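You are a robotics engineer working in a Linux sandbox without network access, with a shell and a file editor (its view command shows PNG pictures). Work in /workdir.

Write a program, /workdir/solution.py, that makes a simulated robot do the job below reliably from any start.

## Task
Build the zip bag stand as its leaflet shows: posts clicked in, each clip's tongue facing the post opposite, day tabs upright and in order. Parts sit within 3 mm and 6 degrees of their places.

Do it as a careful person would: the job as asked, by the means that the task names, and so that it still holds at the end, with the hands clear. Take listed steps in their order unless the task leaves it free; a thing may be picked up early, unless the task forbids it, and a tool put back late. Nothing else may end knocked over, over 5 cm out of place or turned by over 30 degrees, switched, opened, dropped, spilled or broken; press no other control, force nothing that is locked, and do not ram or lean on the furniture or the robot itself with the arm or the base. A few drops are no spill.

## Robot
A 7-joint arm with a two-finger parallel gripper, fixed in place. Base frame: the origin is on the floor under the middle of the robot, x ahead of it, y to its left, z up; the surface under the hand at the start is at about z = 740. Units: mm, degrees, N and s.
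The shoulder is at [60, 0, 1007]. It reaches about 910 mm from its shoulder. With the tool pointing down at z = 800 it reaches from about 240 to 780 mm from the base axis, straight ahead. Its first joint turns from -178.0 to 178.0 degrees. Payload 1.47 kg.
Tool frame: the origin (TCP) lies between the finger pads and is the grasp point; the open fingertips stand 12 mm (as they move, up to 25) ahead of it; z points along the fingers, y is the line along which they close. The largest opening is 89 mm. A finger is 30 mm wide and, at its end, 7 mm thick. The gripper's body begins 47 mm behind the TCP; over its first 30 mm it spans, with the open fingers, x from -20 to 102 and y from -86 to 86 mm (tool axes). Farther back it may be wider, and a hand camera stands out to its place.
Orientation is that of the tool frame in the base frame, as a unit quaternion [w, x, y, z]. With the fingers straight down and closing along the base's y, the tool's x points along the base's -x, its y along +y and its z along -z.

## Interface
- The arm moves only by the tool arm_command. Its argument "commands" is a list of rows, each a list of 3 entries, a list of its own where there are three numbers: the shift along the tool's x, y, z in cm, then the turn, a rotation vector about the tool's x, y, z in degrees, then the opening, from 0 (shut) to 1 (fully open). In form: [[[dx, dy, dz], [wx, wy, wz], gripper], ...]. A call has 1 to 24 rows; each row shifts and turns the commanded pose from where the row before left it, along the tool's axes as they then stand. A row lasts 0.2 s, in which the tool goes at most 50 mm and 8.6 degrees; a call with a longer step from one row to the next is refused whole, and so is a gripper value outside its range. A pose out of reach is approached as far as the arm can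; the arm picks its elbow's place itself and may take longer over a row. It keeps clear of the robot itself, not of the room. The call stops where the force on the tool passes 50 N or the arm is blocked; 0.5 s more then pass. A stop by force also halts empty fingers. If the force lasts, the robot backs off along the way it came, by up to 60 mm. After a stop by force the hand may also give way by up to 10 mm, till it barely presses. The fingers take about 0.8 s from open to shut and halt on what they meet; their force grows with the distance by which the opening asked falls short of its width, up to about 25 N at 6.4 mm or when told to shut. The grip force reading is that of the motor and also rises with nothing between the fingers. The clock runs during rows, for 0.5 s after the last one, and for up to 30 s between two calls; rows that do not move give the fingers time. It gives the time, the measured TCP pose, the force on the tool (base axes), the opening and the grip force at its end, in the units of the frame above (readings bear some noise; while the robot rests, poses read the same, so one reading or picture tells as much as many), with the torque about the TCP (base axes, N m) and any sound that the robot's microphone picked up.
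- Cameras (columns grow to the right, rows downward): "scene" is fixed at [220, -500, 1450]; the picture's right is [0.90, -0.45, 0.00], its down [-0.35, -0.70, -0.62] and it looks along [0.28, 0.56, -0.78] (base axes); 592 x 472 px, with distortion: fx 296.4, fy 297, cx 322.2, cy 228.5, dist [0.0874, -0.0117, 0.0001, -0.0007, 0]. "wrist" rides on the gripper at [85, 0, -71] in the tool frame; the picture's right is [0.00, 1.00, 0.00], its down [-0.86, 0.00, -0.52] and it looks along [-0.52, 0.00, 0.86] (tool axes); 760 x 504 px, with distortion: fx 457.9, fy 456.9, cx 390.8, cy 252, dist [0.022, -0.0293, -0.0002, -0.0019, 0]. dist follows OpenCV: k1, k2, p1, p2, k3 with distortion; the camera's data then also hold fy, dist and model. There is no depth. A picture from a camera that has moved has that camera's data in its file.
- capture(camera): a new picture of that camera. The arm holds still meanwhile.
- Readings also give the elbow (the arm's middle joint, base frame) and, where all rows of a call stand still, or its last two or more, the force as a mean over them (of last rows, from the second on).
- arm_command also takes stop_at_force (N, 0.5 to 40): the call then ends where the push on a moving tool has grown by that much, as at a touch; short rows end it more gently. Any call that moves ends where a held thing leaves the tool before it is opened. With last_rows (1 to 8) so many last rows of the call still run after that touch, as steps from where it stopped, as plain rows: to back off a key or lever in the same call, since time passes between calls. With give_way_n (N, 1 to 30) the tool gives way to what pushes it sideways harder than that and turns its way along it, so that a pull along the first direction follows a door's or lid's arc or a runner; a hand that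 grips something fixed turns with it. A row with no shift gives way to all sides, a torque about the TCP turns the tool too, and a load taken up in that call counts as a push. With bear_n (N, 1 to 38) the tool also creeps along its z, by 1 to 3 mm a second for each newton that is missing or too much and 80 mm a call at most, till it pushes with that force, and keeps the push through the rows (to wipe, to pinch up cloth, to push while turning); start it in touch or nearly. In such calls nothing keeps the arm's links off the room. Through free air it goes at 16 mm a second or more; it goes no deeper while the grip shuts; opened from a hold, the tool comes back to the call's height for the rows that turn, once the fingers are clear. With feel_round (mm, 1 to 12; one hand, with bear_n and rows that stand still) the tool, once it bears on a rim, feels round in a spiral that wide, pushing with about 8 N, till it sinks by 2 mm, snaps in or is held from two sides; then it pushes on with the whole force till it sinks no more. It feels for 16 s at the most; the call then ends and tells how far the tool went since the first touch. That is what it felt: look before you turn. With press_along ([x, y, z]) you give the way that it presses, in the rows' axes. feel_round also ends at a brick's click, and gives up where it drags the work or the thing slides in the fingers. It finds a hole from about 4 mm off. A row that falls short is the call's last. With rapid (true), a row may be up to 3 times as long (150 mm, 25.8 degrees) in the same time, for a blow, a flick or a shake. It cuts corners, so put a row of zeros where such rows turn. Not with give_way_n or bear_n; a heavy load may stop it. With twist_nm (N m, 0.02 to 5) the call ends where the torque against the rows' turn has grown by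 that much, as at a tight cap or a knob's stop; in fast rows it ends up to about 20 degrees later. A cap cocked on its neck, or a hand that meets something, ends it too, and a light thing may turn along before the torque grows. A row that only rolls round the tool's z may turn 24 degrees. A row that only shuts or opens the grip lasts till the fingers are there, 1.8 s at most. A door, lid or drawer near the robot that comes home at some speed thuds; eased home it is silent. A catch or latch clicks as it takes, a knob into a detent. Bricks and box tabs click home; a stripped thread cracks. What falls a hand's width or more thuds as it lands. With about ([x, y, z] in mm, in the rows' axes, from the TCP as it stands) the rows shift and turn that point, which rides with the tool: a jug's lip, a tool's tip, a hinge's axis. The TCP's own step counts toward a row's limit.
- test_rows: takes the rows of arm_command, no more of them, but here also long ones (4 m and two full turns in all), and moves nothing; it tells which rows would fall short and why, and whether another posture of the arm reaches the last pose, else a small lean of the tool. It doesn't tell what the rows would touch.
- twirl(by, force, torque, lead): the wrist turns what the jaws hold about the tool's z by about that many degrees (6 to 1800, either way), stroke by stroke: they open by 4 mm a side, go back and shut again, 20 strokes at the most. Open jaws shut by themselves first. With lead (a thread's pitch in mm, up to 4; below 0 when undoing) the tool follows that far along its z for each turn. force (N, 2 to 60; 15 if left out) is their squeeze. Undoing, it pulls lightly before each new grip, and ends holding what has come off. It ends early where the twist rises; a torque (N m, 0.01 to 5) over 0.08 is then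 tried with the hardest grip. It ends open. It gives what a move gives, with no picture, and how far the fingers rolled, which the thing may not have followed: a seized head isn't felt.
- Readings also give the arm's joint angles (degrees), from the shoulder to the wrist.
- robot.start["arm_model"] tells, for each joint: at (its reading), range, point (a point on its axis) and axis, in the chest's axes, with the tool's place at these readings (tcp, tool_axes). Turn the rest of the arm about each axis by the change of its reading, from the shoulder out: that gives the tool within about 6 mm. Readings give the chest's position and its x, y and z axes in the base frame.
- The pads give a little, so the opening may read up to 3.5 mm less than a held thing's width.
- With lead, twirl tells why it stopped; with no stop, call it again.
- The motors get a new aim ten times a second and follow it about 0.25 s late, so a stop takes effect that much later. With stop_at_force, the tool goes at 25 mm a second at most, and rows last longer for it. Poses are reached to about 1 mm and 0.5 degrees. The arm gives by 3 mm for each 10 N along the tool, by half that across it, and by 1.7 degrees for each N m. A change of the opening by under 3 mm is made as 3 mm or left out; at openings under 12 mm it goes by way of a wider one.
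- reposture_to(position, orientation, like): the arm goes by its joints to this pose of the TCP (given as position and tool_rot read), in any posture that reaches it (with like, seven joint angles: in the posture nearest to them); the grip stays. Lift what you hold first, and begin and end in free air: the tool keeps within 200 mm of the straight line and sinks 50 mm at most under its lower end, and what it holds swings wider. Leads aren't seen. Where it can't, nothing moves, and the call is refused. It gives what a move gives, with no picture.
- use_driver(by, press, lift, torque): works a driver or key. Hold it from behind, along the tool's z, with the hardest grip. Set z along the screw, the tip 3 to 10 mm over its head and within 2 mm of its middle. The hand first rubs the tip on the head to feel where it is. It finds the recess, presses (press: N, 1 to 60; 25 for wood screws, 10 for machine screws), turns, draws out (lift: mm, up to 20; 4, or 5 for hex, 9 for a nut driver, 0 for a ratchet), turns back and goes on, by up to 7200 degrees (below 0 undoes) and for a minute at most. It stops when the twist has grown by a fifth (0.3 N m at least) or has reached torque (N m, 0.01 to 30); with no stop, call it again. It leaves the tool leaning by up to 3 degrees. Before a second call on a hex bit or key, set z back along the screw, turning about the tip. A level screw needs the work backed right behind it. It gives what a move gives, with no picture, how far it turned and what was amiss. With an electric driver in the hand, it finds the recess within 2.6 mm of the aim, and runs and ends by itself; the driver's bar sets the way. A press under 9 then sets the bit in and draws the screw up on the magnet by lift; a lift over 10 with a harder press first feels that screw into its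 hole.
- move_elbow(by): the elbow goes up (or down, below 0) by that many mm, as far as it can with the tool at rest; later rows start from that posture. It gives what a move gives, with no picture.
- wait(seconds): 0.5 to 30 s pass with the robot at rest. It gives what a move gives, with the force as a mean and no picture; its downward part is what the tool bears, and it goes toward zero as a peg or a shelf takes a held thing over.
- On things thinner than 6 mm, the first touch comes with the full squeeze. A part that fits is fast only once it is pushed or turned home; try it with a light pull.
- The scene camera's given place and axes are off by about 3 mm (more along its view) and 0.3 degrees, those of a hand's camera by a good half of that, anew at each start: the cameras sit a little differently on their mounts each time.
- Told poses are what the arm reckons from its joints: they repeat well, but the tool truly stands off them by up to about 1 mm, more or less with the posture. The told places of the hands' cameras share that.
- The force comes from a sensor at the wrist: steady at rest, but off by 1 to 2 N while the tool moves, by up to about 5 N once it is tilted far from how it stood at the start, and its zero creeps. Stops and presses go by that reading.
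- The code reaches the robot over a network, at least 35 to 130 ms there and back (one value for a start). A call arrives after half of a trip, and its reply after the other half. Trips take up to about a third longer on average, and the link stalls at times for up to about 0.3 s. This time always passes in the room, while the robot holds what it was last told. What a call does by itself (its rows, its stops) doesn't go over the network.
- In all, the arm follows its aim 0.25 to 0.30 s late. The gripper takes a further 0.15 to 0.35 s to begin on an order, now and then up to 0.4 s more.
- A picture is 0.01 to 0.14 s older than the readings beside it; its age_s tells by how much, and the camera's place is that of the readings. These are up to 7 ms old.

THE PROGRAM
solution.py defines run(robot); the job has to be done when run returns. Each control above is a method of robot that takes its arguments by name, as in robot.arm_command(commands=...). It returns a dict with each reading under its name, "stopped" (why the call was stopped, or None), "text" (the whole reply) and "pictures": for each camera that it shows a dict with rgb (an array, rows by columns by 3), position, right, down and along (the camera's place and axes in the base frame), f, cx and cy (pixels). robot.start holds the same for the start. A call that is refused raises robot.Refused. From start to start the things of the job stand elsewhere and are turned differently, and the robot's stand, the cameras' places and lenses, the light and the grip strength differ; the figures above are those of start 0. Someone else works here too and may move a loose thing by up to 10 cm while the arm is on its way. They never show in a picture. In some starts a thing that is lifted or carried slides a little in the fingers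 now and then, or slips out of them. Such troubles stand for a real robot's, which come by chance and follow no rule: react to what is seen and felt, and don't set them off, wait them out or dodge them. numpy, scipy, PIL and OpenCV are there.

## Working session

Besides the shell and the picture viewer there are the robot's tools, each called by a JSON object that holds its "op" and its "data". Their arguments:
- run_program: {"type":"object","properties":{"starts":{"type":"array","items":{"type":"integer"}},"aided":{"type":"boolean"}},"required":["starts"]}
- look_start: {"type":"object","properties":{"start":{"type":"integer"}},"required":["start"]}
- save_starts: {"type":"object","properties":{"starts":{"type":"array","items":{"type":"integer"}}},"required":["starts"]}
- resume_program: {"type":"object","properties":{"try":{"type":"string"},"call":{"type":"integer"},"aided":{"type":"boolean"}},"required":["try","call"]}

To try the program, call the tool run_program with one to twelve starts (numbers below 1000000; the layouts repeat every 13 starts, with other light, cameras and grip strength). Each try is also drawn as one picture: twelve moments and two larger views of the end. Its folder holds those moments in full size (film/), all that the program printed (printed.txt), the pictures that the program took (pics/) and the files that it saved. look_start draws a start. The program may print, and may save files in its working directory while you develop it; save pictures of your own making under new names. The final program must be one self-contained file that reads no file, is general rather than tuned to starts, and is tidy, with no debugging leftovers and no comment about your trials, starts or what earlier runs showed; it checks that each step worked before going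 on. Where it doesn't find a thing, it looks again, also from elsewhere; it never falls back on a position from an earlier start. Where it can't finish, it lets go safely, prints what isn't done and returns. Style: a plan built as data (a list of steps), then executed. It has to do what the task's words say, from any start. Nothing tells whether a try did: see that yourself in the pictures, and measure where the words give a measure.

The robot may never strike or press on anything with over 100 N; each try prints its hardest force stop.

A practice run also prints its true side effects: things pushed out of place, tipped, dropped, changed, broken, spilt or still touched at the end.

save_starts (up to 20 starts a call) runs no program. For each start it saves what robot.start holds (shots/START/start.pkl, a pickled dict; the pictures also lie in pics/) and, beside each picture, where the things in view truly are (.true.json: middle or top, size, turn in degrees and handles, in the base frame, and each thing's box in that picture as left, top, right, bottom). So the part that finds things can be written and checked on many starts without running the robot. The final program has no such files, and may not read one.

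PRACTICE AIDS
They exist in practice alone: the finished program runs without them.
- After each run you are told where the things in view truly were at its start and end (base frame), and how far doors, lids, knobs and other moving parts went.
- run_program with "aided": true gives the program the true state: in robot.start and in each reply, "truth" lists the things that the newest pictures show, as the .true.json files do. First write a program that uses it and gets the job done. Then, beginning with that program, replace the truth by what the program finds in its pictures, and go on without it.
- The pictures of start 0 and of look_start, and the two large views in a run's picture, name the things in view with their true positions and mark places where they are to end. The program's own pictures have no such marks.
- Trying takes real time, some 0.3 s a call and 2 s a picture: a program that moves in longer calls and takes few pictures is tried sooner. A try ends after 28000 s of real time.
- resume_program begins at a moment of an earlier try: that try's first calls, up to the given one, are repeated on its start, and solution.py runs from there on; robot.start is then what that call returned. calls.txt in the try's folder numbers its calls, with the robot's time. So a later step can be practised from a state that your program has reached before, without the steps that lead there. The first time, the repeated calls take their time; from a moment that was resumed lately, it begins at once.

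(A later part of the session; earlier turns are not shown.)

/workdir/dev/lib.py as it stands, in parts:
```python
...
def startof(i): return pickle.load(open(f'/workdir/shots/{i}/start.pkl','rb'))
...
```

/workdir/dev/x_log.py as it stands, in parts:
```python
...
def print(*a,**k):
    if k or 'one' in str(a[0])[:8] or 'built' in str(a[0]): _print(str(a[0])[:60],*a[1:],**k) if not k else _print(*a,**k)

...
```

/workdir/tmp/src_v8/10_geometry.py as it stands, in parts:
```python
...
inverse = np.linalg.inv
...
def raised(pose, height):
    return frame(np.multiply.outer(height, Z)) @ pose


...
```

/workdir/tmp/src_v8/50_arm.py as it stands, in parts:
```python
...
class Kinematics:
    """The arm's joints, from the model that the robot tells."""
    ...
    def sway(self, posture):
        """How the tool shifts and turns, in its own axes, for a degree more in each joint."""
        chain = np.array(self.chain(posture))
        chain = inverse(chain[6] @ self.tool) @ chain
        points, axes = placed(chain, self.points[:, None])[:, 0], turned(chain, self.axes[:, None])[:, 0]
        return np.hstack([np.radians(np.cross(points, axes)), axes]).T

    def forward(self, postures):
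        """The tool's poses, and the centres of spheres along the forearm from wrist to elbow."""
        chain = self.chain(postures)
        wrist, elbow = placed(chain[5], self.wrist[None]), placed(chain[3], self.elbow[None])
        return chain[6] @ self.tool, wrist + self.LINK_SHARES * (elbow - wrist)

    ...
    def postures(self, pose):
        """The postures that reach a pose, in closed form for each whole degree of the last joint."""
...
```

```bash
cd /workdir/dev; cat > t63.py <<'E'
from lib import *
def freedom(q):
    s,c=np.sin(np.radians(q.T)),np.cos(np.radians(q.T)); return np.hypot([s[1],s[1],s[5]],[s[5],c[2],c[4]])
rows=[]
for run in sorted(glob.glob('/workdir/runs/029*')):
    K=Kinematics(startof(int(run.split('start')[1])%13))
    for c in map(json.loads,open(run+'/caps.jsonl')):
        q=np.array(c['joints']); T=K.forward(q)[0]; f=freedom(q)
        if T[2,3]<930 and f.min()<0.3: print(run[-3:],c['pic'],q.round(),T[:3,3].round(),'w%.0f'%c['width'],f.round(2))
        if T[2,3]<930: rows.append(f.min())
print(np.histogram(rows,np.arange(0,1.1,0.1)))
K=Kinematics(startof(124%13)); q=np.array([30,-4,-23,148,-20,14,-154.]); T=K.forward(q)[0]
L=K.postures(raised(T,-47)); print('nearest',L[np.linalg.norm(L-q,axis=1).argmin()].round())
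for dz in range(1,70):
    for _ in range(5):
        E=inverse(K.forward(q)[0])@raised(T,-dz); e=np.r_[E[:3,3],Rotation.from_matrix(E[:3,:3]).as_rotvec(degrees=True)]; q=q+np.linalg.pinv(K.sway(q))@e
    if dz%8==0: print(dz,q.round(),freedom(q).round(2))
E
python3 t63.py
```

```text
118 48 [  7.  13.  -9. 131.  32.   5. 148.] [628. -50. 877.] w22 [0.24 1.01 0.85]
118 49 [  2.  13.  -2. 132.  39.   1. 141.] [624. -49. 872.] w22 [0.23 1.02 0.78]
118 118 [  40.    6.  -41.  148.  -62.   -4. -118.] [518.  64. 834.] w45 [0.13 0.76 0.48]
118 119 [  36.    4.  -38.  148.  -58.   -4. -122.] [519.  65. 841.] w55 [0.1  0.8  0.53]
119 60 [-44.   2.  31. 142.  35.  10. 133.] [ 542. -134.  875.] w22 [0.17 0.86 0.84]
119 61 [-45.   3.  32. 142.  42.   8. 127.] [ 543. -136.  874.] w32 [0.14 0.85 0.76]
119 113 [-47.   7.  36. 144.  61.   2. 108.] [ 519. -135.  835.] w45 [0.13 0.81 0.49]
119 114 [-46.   6.  35. 144.  58.   2. 111.] [ 522. -134.  840.] w45 [0.12 0.82 0.53]
119 115 [-45.   5.  34. 144.  56.   4. 113.] [ 522. -135.  847.] w55 [0.11 0.84 0.57]
119 118 [-62.  14.  34. 135.  45.   9. 107.] [ 521. -250.  836.] w45 [0.29 0.86 0.72]
119 120 [-60.  13.  32. 135.  44.  11. 109.] [ 524. -250.  846.] w55 [0.29 0.88 0.74]
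120 114 [-47.   8.  37. 144.  63.   1. 106.] [ 520. -134.  833.] w45 [0.14 0.81 0.46]
120 115 [-46.   7.  35. 144.  59.   3. 110.] [ 522. -134.  837.] w45 [0.13 0.83 0.52]
120 116 [-41.   5.  30. 144.  57.   4. 112.] [ 522. -135.  843.] w55 [0.12 0.87 0.55]
120 120 [-69.  15.  40. 137.  46.   8. 105.] [ 508. -249.  828.] w55 [0.29 0.8  0.71]
121 127 [-54.   9.  40. 143.  57.   2. 109.] [ 522. -150.  834.] w45 [0.16 0.78 0.55]
121 128 [-51.   7.  38. 143.  54.   4. 112.] [ 521. -149.  840.] w55 [0.14 0.8  0.59]
122 167 [-67.  15.  39. 137.  48.   7. 102.] [ 506. -250.  823.] w45 [0.29 0.82 0.68]
122 168 [-65.  14.  36. 137.  47.   9. 104.] [ 509. -250.  830.] w55 [0.28 0.84 0.7 ]
123 96 [-28.  -2.  28. 149.  26.   3. 154.] [535. -36. 877.] w22 [0.07 0.89 0.9 ]
123 97 [-28.  -0.  29. 149.  26.  -0. 154.] [543. -33. 874.] w32 [0.01 0.88 0.9 ]
123 203 [-31.   5.  34. 150.  44.  -6. 138.] [523. -35. 835.] w45 [0.14 0.83 0.72]
123 204 [-11.   3.  15. 151.  41.  -6. 143.] [523. -34. 841.] w55 [0.11 0.97 0.76]
123 207 [-50.   9.  38. 143.  68.   2.  98.] [ 509. -149.  823.] w45 [0.16 0.81 0.38]
123 208 [-57.   9.  44. 141.  87.   2.  78.] [ 506. -151.  829.] w55 [0.16 0.74 0.07]
124 177 [  40.    5.  -41.  148.  -62.   -4. -116.] [515.  65. 834.] w45 [0.11 0.76 0.47]
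124 178 [  38.    3.  -38.  149.  -57.   -2. -122.] [516.  65. 841.] w55 [0.07 0.79 0.55]
124 195 [  32.   -4.  -25.  148.  -21.   14. -154.] [513.  65. 868.] w59 [0.24 0.91 0.96]
124 196 [  30.   -4.  -23.  148.  -20.   14. -154.] [514.  65. 870.] w45 [0.24 0.92 0.97]
124 197 [ 32.   8. -35. 144. -86.  -5. -93.] [506.  65. 818.] w45 [0.16 0.83 0.11]
124 207 [ 34.   8. -36. 143. -89.  -5. -90.] [509.  66. 822.] w45 [0.16 0.82 0.08]
125 143 [-52.   9.  39. 143.  56.   3. 109.] [ 522. -150.  832.] w45 [0.16 0.8  0.55]
125 144 [-53.   7.  40. 143.  54.   4. 112.] [ 522. -149.  839.] w55 [0.14 0.78 0.6 ]
125 157 [-52.  11.  40. 142.  71.   0.  94.] [ 511. -150.  818.] w45 [0.19 0.79 0.32]
125 158 [-60.  10.  48. 143.  71.   2.  94.] [ 511. -148.  826.] w55 [0.18 0.7  0.32]
126 118 [-53.   9.  40. 143.  55.   2. 110.] [ 522. -150.  834.] w45 [0.16 0.79 0.57]
126 119 [-53.   7.  40. 143.  57.   3. 109.] [ 521. -149.  840.] w55 [0.14 0.78 0.54]
129 193 [-44.   3.  26. 140.  39.  12. 126.] [ 538. -165.  877.] w22 [0.21 0.9  0.81]
129 194 [-44.   3.  27. 140.  49.  10. 116.] [ 536. -166.  875.] w32 [0.18 0.89 0.67]
129 244 [  35.    6.  -36.  147.  -59.   -4. -120.] [522.  65. 834.] w45 [0.12 0.82 0.52]
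129 245 [  34.    4.  -34.  148.  -56.   -2. -123.] [521.  64. 841.] w55 [0.08 0.83 0.57]
129 274 [-55.  10.  40. 142.  54.   2. 110.] [ 523. -164.  833.] w45 [0.18 0.79 0.6 ]
129 275 [-54.   8.  38. 142.  53.   5. 111.] [ 521. -165.  840.] w55 [0.16 0.8  0.61]
(array([  6,  27,  10,  32,  33,  93, 112, 145, 164, 120]), array([0. , 0.1, 0.2, 0.3, 0.4, 0.5, 0.6, 0.7, 0.8, 0.9, 1. ]))
nearest [  28.    5.  -22.  149.  -20.    4. -153.]
8 [  30.   -3.  -23.  148.  -20.   12. -154.] [0.22 0.92 0.96]
16 [  30.   -1.  -23.  149.  -20.   11. -154.] [0.19 0.92 0.96]
24 [  30.    0.  -23.  149.  -20.    9. -154.] [0.16 0.92 0.95]
32 [  30.    2.  -23.  149.  -20.    7. -154.] [0.13 0.92 0.95]
40 [  30.    3.  -23.  149.  -19.    6. -154.] [0.11 0.92 0.95]
48 [  30.    5.  -23.  149.  -19.    4. -154.] [0.11 0.92 0.95]
56 [  29.    7.  -23.  149.  -19.    2. -154.] [0.12 0.93 0.95]
64 [  29.    8.  -23.  149.  -18.    1. -154.] [0.14 0.93 0.95]
```

```bash
cd /workdir; wc -l src/*; ls dev; ls runs | tail -20
```

```text
   221 src/10_geometry.py
    47 src/20_hand.py
   394 src/30_vision.py
   270 src/40_world.py
   347 src/50_arm.py
   257 src/60_grasp.py
   594 src/70_build.py
  2130 total
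base.py
build.py
drops.py
e1.py
e2.py
e3.py
e4.py
e5.py
ed.py
kin.py
lib.py
measure.py
measure2.py
measure3.py
measure4.py
mounts.json
ortho.py
pics.py
prep_resume.py
rep.py
show.sh
t1.py
t10.py
t11.py
t12.py
t13.py
t14.py
t2.py
t20.py
t21.py
t22.py
t23.py
t24.py
t25.py
t26.py
t27.py
t28.py
t29.py
t3.py
t30.py
t31.py
t32.py
t33.py
t34.py
t35.py
t36.py
t37.py
t38.py
t39.py
t4.py
t40.py
t41.py
t42.py
t43.py
t44.py
t45.py
t46.py
t47.py
t48.py
t49.py
t5.py
t50.py
t51.py
t52.py
t53.py
t54.py
t55.py
t56.py
t57.py
t6.py
t60.py
t61.py
t62.py
t63.py
t7.py
t8.py
t9.py
tabs.py
util.py
vis.py
wrap1.py
x_drop.py
x_inject.py
x_kick.py
x_log.py
x_mast.py
x_off.py
x_osc.py
x_probe.py
x_refuse.py
x_rep.py
x_rep2.py
x_resume.py
x_survey.py
x_tab.py
026_start110
026_start113
026_start114
026_start115
026_start116
027_start116
028_start116
029_start117
029_start118
029_start119
029_start120
029_start121
029_start122
029_start123
029_start124
029_start125
029_start126
029_start127
029_start129
030_start124
```

```bash
cd /workdir; cat src/10_geometry.py src/20_hand.py
```

```text
"""Builds the zip bag stand as its leaflet shows.

The hand camera surveys the table. The kit's parts are found by fitting their shapes to the
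pictures' edges, and all else becomes a cloud of obstacle points. Each step of PLAN is then
done by picking a part, seating it under force guard and checking it in a new picture.
Lengths are in mm, angles in degrees, forces in N, and poses are 4 x 4 matrices.
"""
import contextlib
import functools
import itertools
from collections import Counter, namedtuple

import cv2
import numpy as np
from scipy import ndimage
from scipy.sparse import csgraph
from scipy.spatial import cKDTree
from scipy.spatial.transform import Rotation

TABLE = 740.0
X, Y, Z = np.eye(3)
SAME = np.eye(4)
inverse = np.linalg.inv


# ---------------------------------------------------------------- geometry

def unit(vectors):
    return vectors / np.maximum(np.linalg.norm(vectors, axis=-1, keepdims=True), 1e-9)


def dot(a, b):
    return (a * b).sum(-1)


def frame(position=(0, 0, 0), axes=np.eye(3)):
    position = np.asarray(position, float)
    pose = np.zeros(np.broadcast_shapes(position.shape[:-1], axes.shape[:-2]) + (4, 4))
    pose[..., :3, :3], pose[..., :3, 3], pose[..., 3, 3] = axes, position, 1
    return pose


def rotation(axis, degrees):
    cross = np.cross(np.eye(3), unit(np.asarray(axis, float))[..., None, :])
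    angle = np.radians(degrees)[..., None, None]
    return np.eye(3) + np.sin(angle) * cross + (1 - np.cos(angle)) * (cross @ cross)


def spin(axis, degrees):
    return frame(axes=rotation(axis, degrees))


def raised(pose, height):
    return frame(np.multiply.outer(height, Z)) @ pose


def twist(motion):
    """The pose reached by a shift (first three numbers) and a rotation vector (last three)."""
    return frame(motion[..., :3], rotation(motion[..., 3:], np.linalg.norm(motion[..., 3:], axis=-1)))


def moved(pose, motion, axes=np.eye(3)):
    """The pose shifted along the given axes and turned about them at its own origin."""
    pivot = frame(pose[:3, 3], axes)
    return pivot @ twist(motion) @ inverse(pivot) @ pose


def turned(pose, vectors):
    return vectors @ np.swapaxes(pose[..., :3, :3], -1, -2)


def placed(pose, points):
    return turned(pose, points) + pose[..., None, :3, 3]


def apart(a, b):
    """The distance and the angle between poses."""
    cosine = ((a[..., :3, :3] * b[..., :3, :3]).sum((-1, -2)) - 1) / 2
    return np.linalg.norm(a[..., :3, 3] - b[..., :3, 3], axis=-1), np.degrees(np.arccos(np.clip(cosine, -1, 1)))


def grid(*axes):
    return np.array(list(itertools.product(*axes)), float)


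def spaced(low, high, step):
    """The middles of equal pieces of a span, each about one step long."""
    count = max(1, round((high - low) / step))
    return low + (np.arange(count) + 0.5) * (high - low) / count


# ---------------------------------------------------------------- shapes

FACES = np.array([[0, 1, 3, 2], [4, 6, 7, 5], [0, 4, 5, 1], [2, 3, 7, 6], [0, 2, 6, 4], [1, 5, 7, 3]])
NO_SOLIDS = np.zeros((0, 8, 3))


def block(x, y, z, at=(0, 0, 0), foot=None):
    """A box's corners. A span is a width or (low, high); foot is its width in x at the bottom."""
    corners = grid(*[(-span / 2, span / 2) if np.isscalar(span) else span for span in (x, y, z)])
    if foot:
        corners[::2, 0] = np.sign(corners[::2, 0]) * foot / 2
    return corners + at


def planes(solids):
    """The outward normals and the offsets of the blocks' faces."""
    faces = solids[:, FACES]
    normals = unit(np.cross(faces[:, :, 2] - faces[:, :, 0], faces[:, :, 3] - faces[:, :, 1]))
    return normals, dot(normals, faces[:, :, 0])


def outside(points, solids):
    """How far points lie outside the nearest block; below zero they are inside."""
    normals, offsets = planes(solids)
    heights = points.reshape(-1, 3) @ normals.reshape(-1, 3).T - offsets.ravel()
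    return heights.reshape(points.shape[:-1] + offsets.shape).max(-1).min(-1, initial=1e3)


def hidden(eye, points, solids):
    """Which points the blocks hide from the eye."""
    normals, offsets = planes(solids)
    rate = ((points - eye) @ normals.reshape(-1, 3).T).reshape((len(points),) + offsets.shape) + 1e-9
    along = (offsets - 0.1 - normals @ eye) / rate
    enter, leave = np.where(rate < 0, along, 0).max(-1), np.where(rate > 0, along, 1).min(-1)
    return (enter < leave).any(-1)


def surface(solids, step):
    """Points spread over the blocks' outer faces, and their normals."""
    points, normals = [], []
    for face, normal in zip(solids[:, FACES].reshape(-1, 4, 3), planes(solids)[0].reshape(-1, 3)):
        u, v = grid(*[np.linspace(0, 1, 2 + int(np.linalg.norm(face[k] - face[0]) / step)) for k in (1, 3)]).T
        points.append(np.stack([(1 - u) * (1 - v), u * (1 - v), u * v, (1 - u) * v], 1) @ face)
        normals.append(np.tile(normal, (len(u), 1)))
    points, normals = np.vstack(points), np.vstack(normals)
    free = outside(points + 0.2 * normals, solids) > 0
    return points[free], normals[free]


class Shape:
    """A thing made of blocks, with its edges and colours as the camera should find them.

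    holes are cut out of the solids, and the faces inside the dark blocks are darker than the rest.
    twins are the turns that leave the thing as it is, doubles those that leave it nearly so.
    rests are the turns in which it can lie on a level top; grips are the axes to grip it across, with its widths.
    seam tells that a line shows where the first block joins the others.
    """

    def __init__(self, name, tint, solids, holes=NO_SOLIDS, dark=NO_SOLIDS, twins=(), doubles=(), rests=(), grips=(),
                 seam=False):
        self.name, self.tint, self.grips, self.seam = name, tint, grips, seam
        self.solids, self.holes, self.dark = np.array(solids), np.array(holes), np.array(dark)
        self.twins, self.doubles = np.array([SAME, *twins]), np.array([SAME, *doubles])
        self.corners = self.solids.reshape(-1, 3)
        self.radius = np.linalg.norm(self.corners, axis=1).max()
        self.rests = [raised(rest, -placed(rest, self.corners)[:, 2].min()) for rest in rests or [SAME]]
        self.skin = surface(self.solids, 3)[0]
        self.trace_edges()
        points, normals = surface(self.solids, max(3, self.radius / 25))
        inner = cKDTree(self.edges).query(points)[0] > 1.9
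        self.patches, self.patch_normals = points[inner], normals[inner]
        self.patch_dark = outside(self.patches, np.vstack([self.holes, self.dark])) < 0.1

    def filled(self, points):
        return (outside(points, self.solids) < 0) & (outside(points, self.holes) > 0)

    def trace_edges(self):
        """Samples the outer creases, the rims of holes and the seam."""
        samples = []
        blocks = np.vstack([self.solids, self.holes])
        for index, (corners, normals) in enumerate(zip(blocks, planes(blocks)[0])):
            for a, b in itertools.combinations(range(6), 2):
                if a // 2 != b // 2:
                    start, end = corners[np.intersect1d(FACES[a], FACES[b])]
                    length = np.linalg.norm(end - start)
                    samples += [(start + s * unit(end - start), unit(end - start), normals[a], normals[b],
                                 np.full(3, index >= len(self.solids)))
                                for s in spaced(0, length, max(3, length / 20, self.radius / 40))]
        points, tangents, first, second, rim = np.array(samples).transpose(1, 0, 2)
        beside = points[:, None] + 0.2 * grid((-1, 1), (-1, 1)) @ np.stack([first, second], 1)
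        count = self.filled(beside).sum(1)
        border = (count == 2) & (outside(beside[:, 0], self.solids[:1]) < 0) & self.seam
        keep = (count == 1) | border
        self.edges, self.tangents = points[keep], tangents[keep]
        self.sides, self.marked = np.stack([first, second], 1)[keep], (border | (rim[:, 0] > 0))[keep]


HALF_TURN = spin(Z, 180)
COLUMNS = (-115, 0, 115)
FAR, NEAR, FRONT = 60, -36, -68
SOCKETS, SLOTS = grid(COLUMNS, (FAR, NEAR), [0]), grid(COLUMNS, [FRONT], [0])
RINGS, HOLDER_SLOTS = grid(COLUMNS, [0], [0]), grid([0], (-38, 0, 38), [0])
RACK_SOCKETS = grid((-29, 29), (-52, 0, 52), [0])
MOUNTS = [block(31.8, 21.8, (18, 38), at) for at in SOCKETS] + [block(53.4, 11.8, (18, 30), at) for at in SLOTS]
POST_FOOT = block(22, 12, (-65, -45))
LETTERING = [block(31, 0.1, (1, 18), (0, y, 0)) for y in (-2.08, 2.08)]
TAB_LEANS = frame(-23 * Z) @ spin(X, np.array([-8, 8])) @ frame(23 * Z)

BASE = Shape("base", "wood", [block(340, 160, (0, 18))] + MOUNTS, dark=MOUNTS, doubles=[HALF_TURN])
RACK = Shape("post rack", "grey", [block(100, 136, (0, 8))] + [block(30, 20, (8, 30), at) for at in RACK_SOCKETS],
             holes=[block(24, 14, (8, 30), at) for at in RACK_SOCKETS], twins=[HALF_TURN])
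HOLDER = Shape("tab holder", "grey", [block(64, 104, (0, 6))] + [block(53, 11, (6, 20), at) for at in HOLDER_SLOTS],
               twins=[HALF_TURN])
POST = Shape("post", "white", [POST_FOOT, block(22, 12, (-45, 65)), block(30, 18, (-15, -9))], dark=[POST_FOOT],
             twins=[HALF_TURN], doubles=[spin(Y, 180)], rests=[spin(X, 92.3), SAME, spin(Y, 93.1)],
             grips=[(0, 22), (1, 12)], seam=True)
RAIL = Shape("rail", "grey",
             [block(33.6, 23.6, 14, at) for at in RINGS] + [block(81.4, 14, 14, (x, 0, 0)) for x in (-57.5, 57.5)],
             holes=[block(24.6, 14.6, 14, at) for at in RINGS], twins=[HALF_TURN, spin(X, 180), spin(Y, 180)],
             rests=[SAME, spin(X, 90)], grips=[(1, 14), (1, 23.6), (2, 14)])
CLIP = Shape("clip", "green", [block(28.7, 26.6, (9.5, 13.5)), block(28.7, (-5.4, 13.3), (-13.5, 9.5)),
                               block(28, (-13.3, -8.4), (-11.5, 9.5), foot=16.5)],
             holes=[block(23.5, 13.5, (-13.5, 9.5), (0, 3.95, 0))],
             doubles=[frame(axes=axes) for axes in Rotation.create_group("O").as_matrix() if np.trace(axes) < 2.9],
             rests=[SAME, spin(X, 180), spin(X, 90), spin(X, -90), spin(Y, 90), spin(Y, -90)],
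             grips=[(0, 28.7), (1, 26.6), (2, 27)], seam=True)
TABS = MON, TUE, WED = [
    Shape(f"{day} tab", tint, [block(44.7, 4, 46)], dark=LETTERING, twins=[HALF_TURN], doubles=TAB_LEANS,
          rests=[SAME, spin(X, -90)], grips=[(0, 44.7), (1, 4), (2, 46)])
    for day, tint in (("MON", "yellow"), ("TUE", "red"), ("WED", "blue"))]


# ---------------------------------------------------------------- the hand

WIDEST = 88.8
CAMERA = frame((85, 0, -71), np.array([[0, 1, 0], [-0.8566, 0, -0.5161], [-0.5161, 0, 0.8566]]).T)


def fingertip(width):
    """How far the fingertips stand ahead of the TCP at an opening."""
    return np.sqrt(55 ** 2 - (width / 2 - 9) ** 2) - 30


def fingers(width):
    """The fingers and their links as blocks in the tool frame."""
    sections = [(30, 0, 7, -8, 0), (30, 0, 14.5, -41, -6.5), (34, 1, 21, -55, -39), (34, 1, 36, -72, -52)]
    return np.array([block(across, sorted(side * (width / 2 + np.array([inner, outer]))),
                           fingertip(width) + np.array([back, front]))
                     for across, inner, outer, back, front in sections for side in (-1, 1)])


def hand(width):
    """The fingers, the gripper's body, its plug, the wrist and the camera with its stalk."""
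    body = [block(40, max(102, width + 84), (-100, -47)), block(76, 104, (-153, -77)),
            block((-66, -34), 50, (-140, -86)), block(90, 90, (-295, -150)),
            block((30, 100), 18, (-118, -80)), placed(CAMERA, block(28, 28, (-28, 0)))]
    return np.vstack([fingers(width), body])


def balls(solids, largest=np.inf):
    """Spheres that fill the blocks, and spheres of no size at their corners: the centres and radii."""
    centres, radii = [solids.reshape(-1, 3)], [np.zeros(8 * len(solids))]
    for corners in solids:
        spans = corners[[4, 2, 1]] - corners[0]
        lengths = np.linalg.norm(spans, axis=1)
        radius = min(lengths.min() / 2, largest)
        steps = grid(*[np.linspace(radius, length - radius, 1 + int(np.ceil((length - 2.1 * radius) / (1.3 * radius))))
                       for length in lengths])
        centres.append(corners[0] + steps @ unit(spans))
        radii.append(np.full(len(steps), 1.12 * radius))
    return np.vstack(centres), np.concatenate(radii)


@functools.cache
def hand_balls(width, first=0, end=None):
    """The spheres of some of the hand's blocks."""
    return balls(hand(width)[first:end])
```

```bash
cd /workdir; cat src/30_vision.py
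```

```text
# ---------------------------------------------------------------- vision

HUES = {"green": (132, 38), "yellow": (52, 17), "red": (3, 18), "blue": (212, 22), "wood": (36, 17)}
RESTING = np.array([20, 20, 1, 0.4, 0.4, 10])
ANYHOW = np.array([20, 20, 20, 8, 8, 10])
LEVEL = np.array([20, 20, 0.005, 0.002, 0.002, 10])
ERROR_SPREAD = np.array([0.035] * 7 + [1.5] * 3 + [0.2] * 3)
Match = namedtuple("Match", "pose support")


def tinted(rgb, tint):
    """Which colours are of the given tint; white and grey stand for all that have no strong hue. Glare pales a tint."""
    hsv = cv2.cvtColor(np.float32(rgb).reshape(-1, 1, 3), cv2.COLOR_RGB2HSV).reshape(rgb.shape)
    if tint not in HUES:
        return hsv[..., 1] < 0.4
    (hue, play), glare = HUES[tint], (rgb > 247).sum(-1) > 1
    return (np.abs((hsv[..., 0] - hue + 180) % 360 - 180) < play) & (hsv[..., 1] > np.where(glare, 0.1, 0.27))


def lookup(image, pixels, fill=0):
    """An image's values at a table of pixel positions."""
    return cv2.remap(image, np.float32(pixels), None, cv2.INTER_LINEAR, borderValue=(fill,) * 4)


class View:
    """A picture of the hand camera, freed of distortion."""

    def __init__(self, picture, blockers, sway, errors):
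        """blockers are the blocks that ride with the tool; sway is how the tool moves with each joint."""
        axes = Rotation.from_matrix(np.array([picture["right"], picture["down"], picture["along"]]).T).as_matrix()
        self.told, self.blockers, self.sway = frame(picture["position"], axes) @ inverse(CAMERA), blockers, sway
        self.correct(errors)
        self.lens = np.array([[picture["f"], 0, picture["cx"]],
                              [0, picture.get("fy", picture["f"]), picture["cy"]],
                              [0, 0, 1]])
        self.size = picture["rgb"].shape[1::-1]
        distortion = np.float64(picture.get("dist", [0] * 5))
        maps = cv2.initUndistortRectifyMap(self.lens, distortion, None, self.lens, self.size, cv2.CV_32FC1)
        straight = cv2.remap(picture["rgb"], *maps, cv2.INTER_CUBIC, borderMode=cv2.BORDER_REPLICATE)
        self.rgb = cv2.GaussianBlur(straight, (0, 0), 0.7)
        self.grain = np.median(np.linalg.norm(np.diff(np.float32(self.rgb[::4]), axis=1), axis=2))
        self.clear = np.zeros(self.size[::-1], np.uint8)
        self.clear[5:-5, 5:-5] = 1
        for outline in self.project(placed(self.tool, blockers)):
            hull = cv2.convexHull(np.int32(np.clip(outline, -8000, 8000)))
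            cv2.polylines(cv2.fillConvexPoly(self.clear, hull, 0), [hull], True, 0, 30)
        self.edge_field = None

    def correct(self, errors):
        """Sets the tool's and the camera's poses from the errors of the seven joints and of the camera's mount."""
        self.tool = self.told @ twist(self.sway @ errors[:7])
        self.pose = self.tool @ CAMERA @ twist(errors[7:])

    @property
    def eye(self):
        return self.pose[:3, 3]

    @property
    def matrix(self):
        return self.lens @ inverse(self.pose)[:3]

    def project(self, points):
        pixels = (points - self.eye) @ self.pose[:3, :3] @ self.lens.T
        return pixels[..., :2] / np.maximum(pixels[..., 2:], 1)

    def rays(self, pixels):
        return np.c_[pixels, np.ones(len(pixels))] @ inverse(self.lens).T @ self.pose[:3, :3].T

    def frames(self, points, border=6):
        pixels = self.project(points)
        return ((pixels > border) & (pixels < np.subtract(self.size, border))).all(-1)

    def shows(self, points, solids):
        """Which points lie in the picture and behind neither the blocks nor the fingers."""
        shown = self.frames(points)
        if shown.any():
            solids = np.vstack([solids, placed(self.tool, self.blockers)])
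            pixels, outlines = self.project(points[shown]), self.project(solids)
            across = ((outlines.max(1) > pixels.min(0)) & (outlines.min(1) < pixels.max(0))).all(1)
            shown[shown] = ~hidden(self.eye, points[shown], solids[across])
        return shown

    def edges(self):
        """The edge pixels, and for each the doubled heading of a level edge there, weighted by its strength."""
        slopes = np.stack([cv2.Sobel(self.rgb, cv2.CV_16S, *order) for order in ((1, 0), (0, 1))])
        floor = 8 * (1 + self.grain)
        rows, columns = np.nonzero(cv2.Canny(*slopes, floor, 1.6 * floor, L2gradient=True) & self.clear)
        slopes = np.float32(slopes[:, rows, columns])
        slopes = slopes[:, np.arange(len(rows)), np.linalg.norm(slopes, axis=0).argmax(1)].T
        pixels = np.c_[columns, rows]
        normals = np.c_[slopes, -dot(slopes, pixels)] @ self.lens @ self.pose[:3, :3].T
        doubled = 2 * np.arctan2(normals[:, 1], normals[:, 0])
        strength = np.minimum(1, np.linalg.norm(slopes, axis=1) / (2 * floor))
        return pixels, np.c_[np.cos(doubled), np.sin(doubled)] * strength[:, None]

    @property
    def field(self):
        """The edges' headings as a smooth image of bytes, with 128 for zero."""
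        if self.edge_field is None:
            pixels, headings = self.edges()
            field = np.zeros(self.size[::-1] + (2,), np.float32)
            field[pixels[:, 1], pixels[:, 0]] = headings
            field = 3.3 * cv2.GaussianBlur(field, (0, 0), 1.2)
            strength = np.linalg.norm(field, axis=2, keepdims=True)
            self.edge_field = np.uint8(128.5 + 127 * field / np.maximum(1, strength))
        return self.edge_field

    def nearest_edges(self, pixels, tangents, reach):
        """For each pixel, the offset across its tangent to the best edge within reach, and that edge's weight."""
        steps = np.arange(-2 * round(reach) - 3, 2 * round(reach) + 4) / 2
        lines = pixels[:, None] + steps[:, None] * (tangents[:, None, ::-1] * [-1, 1])
        before, middle, after = (np.float32(lookup(self.rgb, lines + shift * tangents[:, None]))
                                 for shift in (-1.5, 0, 1.5))
        profile = (before + middle + after) / 3
        across = np.linalg.norm(profile[:, 2:] - profile[:, :-2], axis=2)
        left, here, right = across[:, :-2], across[:, 1:-1], across[:, 2:]
        floor = 1.5 + self.grain
        along = np.linalg.norm(after - before, axis=2)[:, 2:-2]
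        peaks = (here >= left) & (here > right) & (here > floor) & (along < 1.3 * here)
        merit = peaks * np.sqrt(np.minimum(here, 40)) * np.exp(-(steps[2:-2] / reach) ** 2)
        best = np.arange(len(pixels)), merit.argmax(1)
        nudge = (left - right)[best] / np.minimum((left - 2 * here + right)[best], -1e-6)
        return steps[2:-2][best[1]] + np.clip(nudge, -1, 1) / 4, peaks[best] * np.minimum(1, here[best] / (4 * floor))

    def compare(self, points, tangents, reach):
        """The offsets from edge points to the picture's edges, their weights and their slopes in space.

        They count in pixels, or in half millimetres where those are larger.
        """
        matrix, pixels = self.matrix, self.project(points)
        depths = points @ matrix[2, :3] + matrix[2, 3]
        slopes = (matrix[:2, :3] - pixels[:, :, None] * matrix[2, :3]) / depths[:, None, None]
        along = unit(dot(slopes, tangents[:, None]))
        offsets, weights = self.nearest_edges(pixels, along, max(2, reach * self.lens[0, 0] / np.median(depths)))
        slopes = along[:, :1] * slopes[:, 1] - along[:, 1:] * slopes[:, 0]
        grain = np.maximum(1, 0.5 * np.linalg.norm(slopes, axis=1))
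        return offsets / grain, weights, slopes / grain[:, None]


def levers(slopes, points, pivot):
    """How the offsets change as the points are shifted along a pivot's axes and turned about them."""
    return np.hstack([slopes @ pivot[:3, :3], np.radians(np.cross(points - pivot[:3, 3], slopes)) @ pivot[:3, :3]])


def robust_step(slopes, offsets, weights, softness, so_far, spread):
    """The least-squares step that discounts stray offsets and keeps the whole change within its spread."""
    step = np.zeros(len(spread))
    for _ in range(5):
        weighted = slopes.T * (weights / (1 + ((offsets - slopes @ step.astype(slopes.dtype)) / softness) ** 2))
        step = np.linalg.solve(weighted @ slopes + np.diag(2.0 / spread ** 2),
                               weighted @ offsets - 2 * so_far / spread ** 2)
    return step


def sightings(shape, pose, views, others):
    """The views that show a shape, each with the indices of the edge samples shown and which of them must stand out."""
    seen, points, solids = [], placed(pose, shape.edges), np.vstack([placed(pose, shape.solids), others])
    for view in views:
        shown = np.nonzero(view.shows(points, solids))[0]
        facing = dot(shape.sides[shown], (placed(inverse(pose), view.eye[None]) - shape.edges[shown])[:, None]) > 0
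        outline = shape.marked[shown] | (facing[:, 0] != facing[:, 1])
        if outline.sum() >= 6:
            seen.append((view, shown, outline))
    return seen


def fit(shape, pose, views, others=NO_SOLIDS, spread=RESTING, axes=np.eye(3), reaches=(4, 2.5, 1.5, 1)):
    """Moves a pose till the shape's edges lie on the pictures' edges.

    spread is how far it is expected to shift along the axes and turn about them. The match's support
    is the share of the shape's outline that the pictures confirm, with its short edges counting for more.
    """
    change = np.zeros(6)
    for stage, reach in enumerate(reaches):
        if stage % 2 == 0:
            seen = sightings(shape, pose, views, others)
        if not seen:
            return Match(pose, 0.0)
        rows = []
        for view, shown, outline in seen:
            points = placed(pose, shape.edges[shown])
            offsets, weights, slopes = view.compare(points, turned(pose, shape.tangents[shown]), reach)
            rows.append((levers(slopes, points, frame(pose[:3, 3], axes)), offsets, weights, outline, shown))
        slopes, offsets, weights, outline, shown = (np.concatenate(column) for column in zip(*rows))
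        step = robust_step(slopes, offsets, weights * np.where(outline, 1, 0.5), 0.45 * reach, change, spread)
        pose, change = moved(pose, step, axes), change + step
    hits = (np.abs(offsets - slopes @ step) < 1.2) & (weights > 0)
    direction = np.abs(shape.tangents[shown]).argmax(1)
    counts, confirmed = np.bincount(direction, outline), np.bincount(direction, outline & hits)
    return Match(pose, np.average(confirmed / (counts + 1), weights=np.sqrt(counts)))


def calibrate(things, views, errors, reaches):
    """Adjusts the things' poses and the errors of the joints and the camera's mount till all views agree."""
    spread = np.concatenate([ERROR_SPREAD] + [LEVEL if thing.shape is BASE else RESTING for thing in things])
    change = np.r_[errors, np.zeros(6 * len(things))]
    for stage, reach in enumerate(reaches):
        if stage % 2 == 0:
            seen = [sightings(thing.shape, thing.pose, views, NO_SOLIDS) for thing in things]
        rows = []
        for index, thing in enumerate(things):
            for view, shown, outline in seen[index]:
                some = shown[outline][::3]
                points = placed(thing.pose, thing.shape.edges[some])
                offsets, weights, slopes = view.compare(points, turned(thing.pose, thing.shape.tangents[some]), reach)
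                sway = np.hstack([levers(slopes, points, view.tool) @ view.sway, levers(slopes, points, view.pose)])
                terms = np.zeros((len(points), len(spread)), np.float32)
                terms[:, :13] = -sway
                terms[:, 13 + 6 * index:19 + 6 * index] = levers(slopes, points, frame(thing.place))
                rows.append((terms, np.float32(offsets), np.float32(weights)))
        step = robust_step(*(np.concatenate(column) for column in zip(*rows)), 0.45 * reach, change, spread)
        change = change + step
        for thing, motion in zip(things, step[13:].reshape(-1, 6)):
            thing.pose = moved(thing.pose, motion)
        for view in views:
            view.correct(change[:13])
    return change[:13]


def colouring(shape, pose, views, others=NO_SOLIDS):
    """The share of the shape's plain faces that show its tint, and how bright its dark faces are beside them."""
    points, normals = placed(pose, shape.patches), turned(pose, shape.patch_normals)
    plain, dimness = [np.zeros(1)], []
    for view in views:
        shown = dot(normals, unit(view.eye - points)) > 0.3
        shown[shown] = view.shows(points[shown], np.vstack([placed(pose, shape.solids), others]))
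        if shown.any():
            rgb, dark = lookup(view.rgb, view.project(points[shown])[None])[0], shape.patch_dark[shown]
            plain.append(tinted(rgb, shape.tint)[~dark])
            if dark.sum() > 2 and (~dark).sum() > 2:
                dimness.append(rgb[dark].max(1).mean() / (1 + np.median(rgb[~dark].max(1))))
    return np.concatenate(plain).mean(), np.median(dimness) if dimness else np.nan


def tint_share(points, tint, views):
    """For each point, the share of the views framing it that show the tint close by."""
    shown, coloured = np.zeros((2, len(points)))
    for view in views:
        pixels = view.project(points)[None]
        clear = lookup(view.clear, pixels)[0]
        shown += clear
        coloured += clear * lookup(cv2.dilate(np.uint8(tinted(view.rgb, tint)), np.ones((5, 5))), pixels)[0]
    return coloured / np.maximum(1, shown)


class Sheet:
    """The views laid flat on a level plane and averaged, so that only edges at that height stay sharp."""

    def __init__(self, views, height, area, step=1.5):
        low, high = area
        self.low, self.step = low, step
        size = np.int32((high - low) / step) + 1
        total = np.zeros((size[1], size[0], 6), np.float32)
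        for view in views:
            reach = 0.85 * (view.eye[2] - height)
            first = np.clip(np.int32((view.eye[:2] - reach - low) / step), 0, size)
            last = np.clip(np.int32((view.eye[:2] + reach - low) / step), 0, size)
            if (last > first).all():
                corner = low + first * step
                warp = view.matrix @ [[step, 0, corner[0]], [0, step, corner[1]], [0, 0, height], [0, 0, 1]]
                field, rgb, clear = (cv2.warpPerspective(image, warp, tuple(map(int, last - first)),
                                                         flags=cv2.INTER_LINEAR | cv2.WARP_INVERSE_MAP)
                                     for image in (view.field, view.rgb, view.clear))
                x, y = (np.float32(corner[k] + step * np.arange(last[k] - first[k]) - view.eye[k]) / reach
                        for k in (0, 1))
                weight = clear * np.maximum(0, 1 - x ** 2 - y[:, None] ** 2, dtype=np.float32)
                layers = np.dstack([np.float32(field) / 127 - 128 / 127, rgb, clear])
                total[first[1]:last[1], first[0]:last[0]] += layers * weight[..., None]
        self.weight = total[..., 5]
        self.field, self.rgb = total[..., :2] / (total[..., 5:] + 0.8), total[..., 2:5] / (total[..., 5:] + 1e-6)

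    def at(self, image, points):
        cells = np.clip(np.int32((points[..., :2] - self.low) / self.step + 0.5), 0, np.subtract(image.shape[1::-1], 1))
        return image[cells[..., 1], cells[..., 0]]


def proposals(shape, rest, views, area, count, taken=NO_SOLIDS):
    """Likely poses of a shape that lies as in the rest pose, in an area and outside the taken blocks; best first."""
    points, tangents = placed(rest, shape.edges), turned(rest, shape.tangents)
    upper = (turned(rest, shape.sides)[..., 2].max(1) > 0.9) & (points[:, 2] > points[:, 2].max() - 6.5)
    points, tangents = points[upper], tangents[upper]
    headings = np.arctan2(tangents[:, 1], tangents[:, 0]) + np.pi / 2
    sheet = Sheet(views, np.median(points[:, 2]), area)
    field = cv2.GaussianBlur(sheet.field, (0, 0), 0.8)
    strength = np.linalg.norm(field, axis=2)
    patches = placed(rest, shape.patches)[(turned(rest, shape.patch_normals)[:, 2] > 0.9) & ~shape.patch_dark]
    patches = patches[np.linspace(0, len(patches) - 1, 9).astype(int)]
    coloured = cv2.dilate(np.uint8(tinted(sheet.rgb, shape.tint)), np.ones((9, 9)))
    rows, columns = np.nonzero((strength > 0.2) & (cv2.dilate(coloured, np.ones((7, 7))) > 0))
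    spots = np.c_[sheet.low + np.c_[columns, rows] * sheet.step, np.zeros(len(rows))]
    across = np.arctan2(field[rows, columns, 1], field[rows, columns, 0]) / 2

    def best(poses, samples, kept):
        some = np.linspace(0, len(points) - 1, samples).astype(int)
        doubled = 2 * (headings[some] + np.arctan2(poses[:, 1, 0], poses[:, 0, 0])[:, None])
        expected = np.stack([np.cos(doubled), np.sin(doubled)], -1)
        scores = dot(sheet.at(field, placed(poses, points[some])), expected).mean(1)
        order = np.argsort(-scores)[:kept]
        return poses[order[scores[order] > 0.1]]

    likely = []
    for anchor, flip in itertools.product(np.linspace(0, len(points) - 1, 4).astype(int), (0, 180)):
        turns = rotation(Z, np.degrees(across - headings[anchor]) + flip)
        poses = frame(spots, turns) @ frame(-points[anchor] * [1, 1, 0])
        likely.append(best(poses[sheet.at(coloured, placed(poses, patches)).mean(1) > 0.5], 12, 600))
    poses = best(np.vstack(likely), 100, 4000)
    poses, chosen = poses @ rest, []
    poses = poses[outside(poses[:, :3, 3], taken) > 5]
    while len(poses) and len(chosen) < count:
        chosen.append(poses[0])
        poses = poses[apart(poses, poses[0])[0] > np.clip(shape.radius / 4, 12, 20)]
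    return chosen


def edge_cloud(views):
    """The points in space at which several views agree on an edge."""
    found = []
    for index, view in enumerate(views):
        others = sorted((other for other in views if np.linalg.norm(other.eye - view.eye) > 40),
                        key=lambda other: np.linalg.norm(other.eye - view.eye))[:11]
        pixels, headings = view.edges()
        some = np.random.default_rng(index).permutation(len(pixels))[:4500]
        rays, headings = view.rays(pixels[some]), np.float32(unit(headings[some]))
        steep = rays[:, 2] < -0.5
        rays, headings = rays[steep] / -rays[steep, 2:], headings[steep]
        if len(others) < 3 or not len(rays):
            continue
        nearness = np.linspace(1, 2.1, 130, dtype=np.float32) / np.float32(view.eye[2] - TABLE + 6)
        agreement, witnesses = np.zeros((2, len(rays), len(nearness)), np.float32)
        for other in others:
            start, way = np.float32(other.matrix @ np.r_[view.eye, 1]), np.float32(rays @ other.matrix[:, :3].T)
            u, v, w = (way[:, k, None] + start[k] * nearness for k in range(3))
            spots = np.dstack([u, v]) / np.maximum(w, 1e-3)[..., None]
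            bearing = 2 * np.arctan2(*(other.eye - view.eye)[1::-1])
            crosswise = np.float32(np.sqrt(0.51 + 0.49 * headings @ [[np.cos(bearing)], [np.sin(bearing)]]))
            field, weight = np.float32(lookup(other.field, spots, 128)) - 128, lookup(other.clear, spots) * crosswise
            likeness = field[..., 0] * headings[:, :1] + field[..., 1] * headings[:, 1:]
            agreement += weight * np.clip(likeness / 100, 0, 1)
            witnesses += weight
        score = agreement / (witnesses + 1)
        best = score.argmax(1)
        rival = np.where(np.abs(np.arange(len(nearness)) - best[:, None]) > 5, score, 0).max(1)
        sure = (score.max(1) > 0.6) & (score.max(1) - rival > 0.14)
        found.append(np.c_[view.eye + rays[sure] / nearness[best[sure], None], np.full(sure.sum(), index)])
    points = np.vstack(found + [np.zeros((0, 4))])
    distances, neighbours = cKDTree(points[:, :3]).query(points[:, :3], 8, distance_upper_bound=4)
    seconded = (np.isfinite(distances) & (np.r_[points[:, 3], 0][neighbours] != points[:, 3:])).sum(1) >= 2
    return points[seconded, :3]


def strays(shape, cloud, count):
    """Likely poses of a shape that may lie anyhow, by how well its upper edges run through a cloud; best first."""
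    chance, tree = np.random.default_rng(0), cKDTree(cloud)

    def nearness(points):
        return np.maximum(0, 1 - (tree.query(points, distance_upper_bound=4)[0] / 4) ** 2)

    def along(origins, ways):
        across = unit(np.cross(ways, chance.normal(size=ways.shape)))
        return frame(origins, np.stack([ways, across, np.cross(ways, across)], -1))

    def best(poses, samples, kept):
        some = np.linspace(0, len(shape.edges) - 1, samples).astype(int)
        poses = poses[placed(poses, shape.edges[some])[..., 2].min(1) > TABLE - 4]
        upper = (shape.sides[some] @ poses[:, None, 2, :3, None]).max((2, 3)) > 0.3
        return poses[np.argsort(-(nearness(placed(poses, shape.edges[some])) * upper).sum(1))[:kept]]

    def distinct(poses, kept):
        chosen = []
        while len(poses) and len(chosen) < kept:
            chosen.append(poses[0])
            corners = placed(poses, shape.corners)
            poses = poses[np.linalg.norm(corners - corners[0], axis=2).max(1) > 8]
        return chosen

    lines = cloud[chance.integers(len(cloud), size=(150000, 2))]
    lengths = np.linalg.norm(lines[:, 1] - lines[:, 0], axis=1)
    lines = lines[(lengths > min(0.6 * shape.radius, 30)) & (lengths < 1.6 * shape.radius)]
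    lines = lines[nearness(np.linspace(lines[:, 0], lines[:, 1], 6, axis=1)[:, 1:-1]).min(1, initial=1) > 0.7]
    if not len(lines):
        return []
    lines, samples = lines[chance.integers(len(lines), size=30000)], chance.integers(len(shape.edges), size=30000)
    poses = (along(lines.mean(1), unit(lines[:, 1] - lines[:, 0]))
             @ inverse(along(shape.edges[samples], shape.tangents[samples])))
    polished = []
    for pose in distinct(best(best(poses, 24, 1500), 90, 300), 4 * count):
        for size in (3, 2, 1.3, 0.8):
            nudges = chance.normal(0, size, (60, 6)) * np.repeat([0.7, 40 / shape.radius], 3)
            nudges[0] = 0
            pose = np.vstack([best(pose @ twist(nudges), 90, 1), pose[None]])[0]
        polished.append(pose)
    return distinct(best(np.array(polished), 150, 4 * count), count) if polished else []
```

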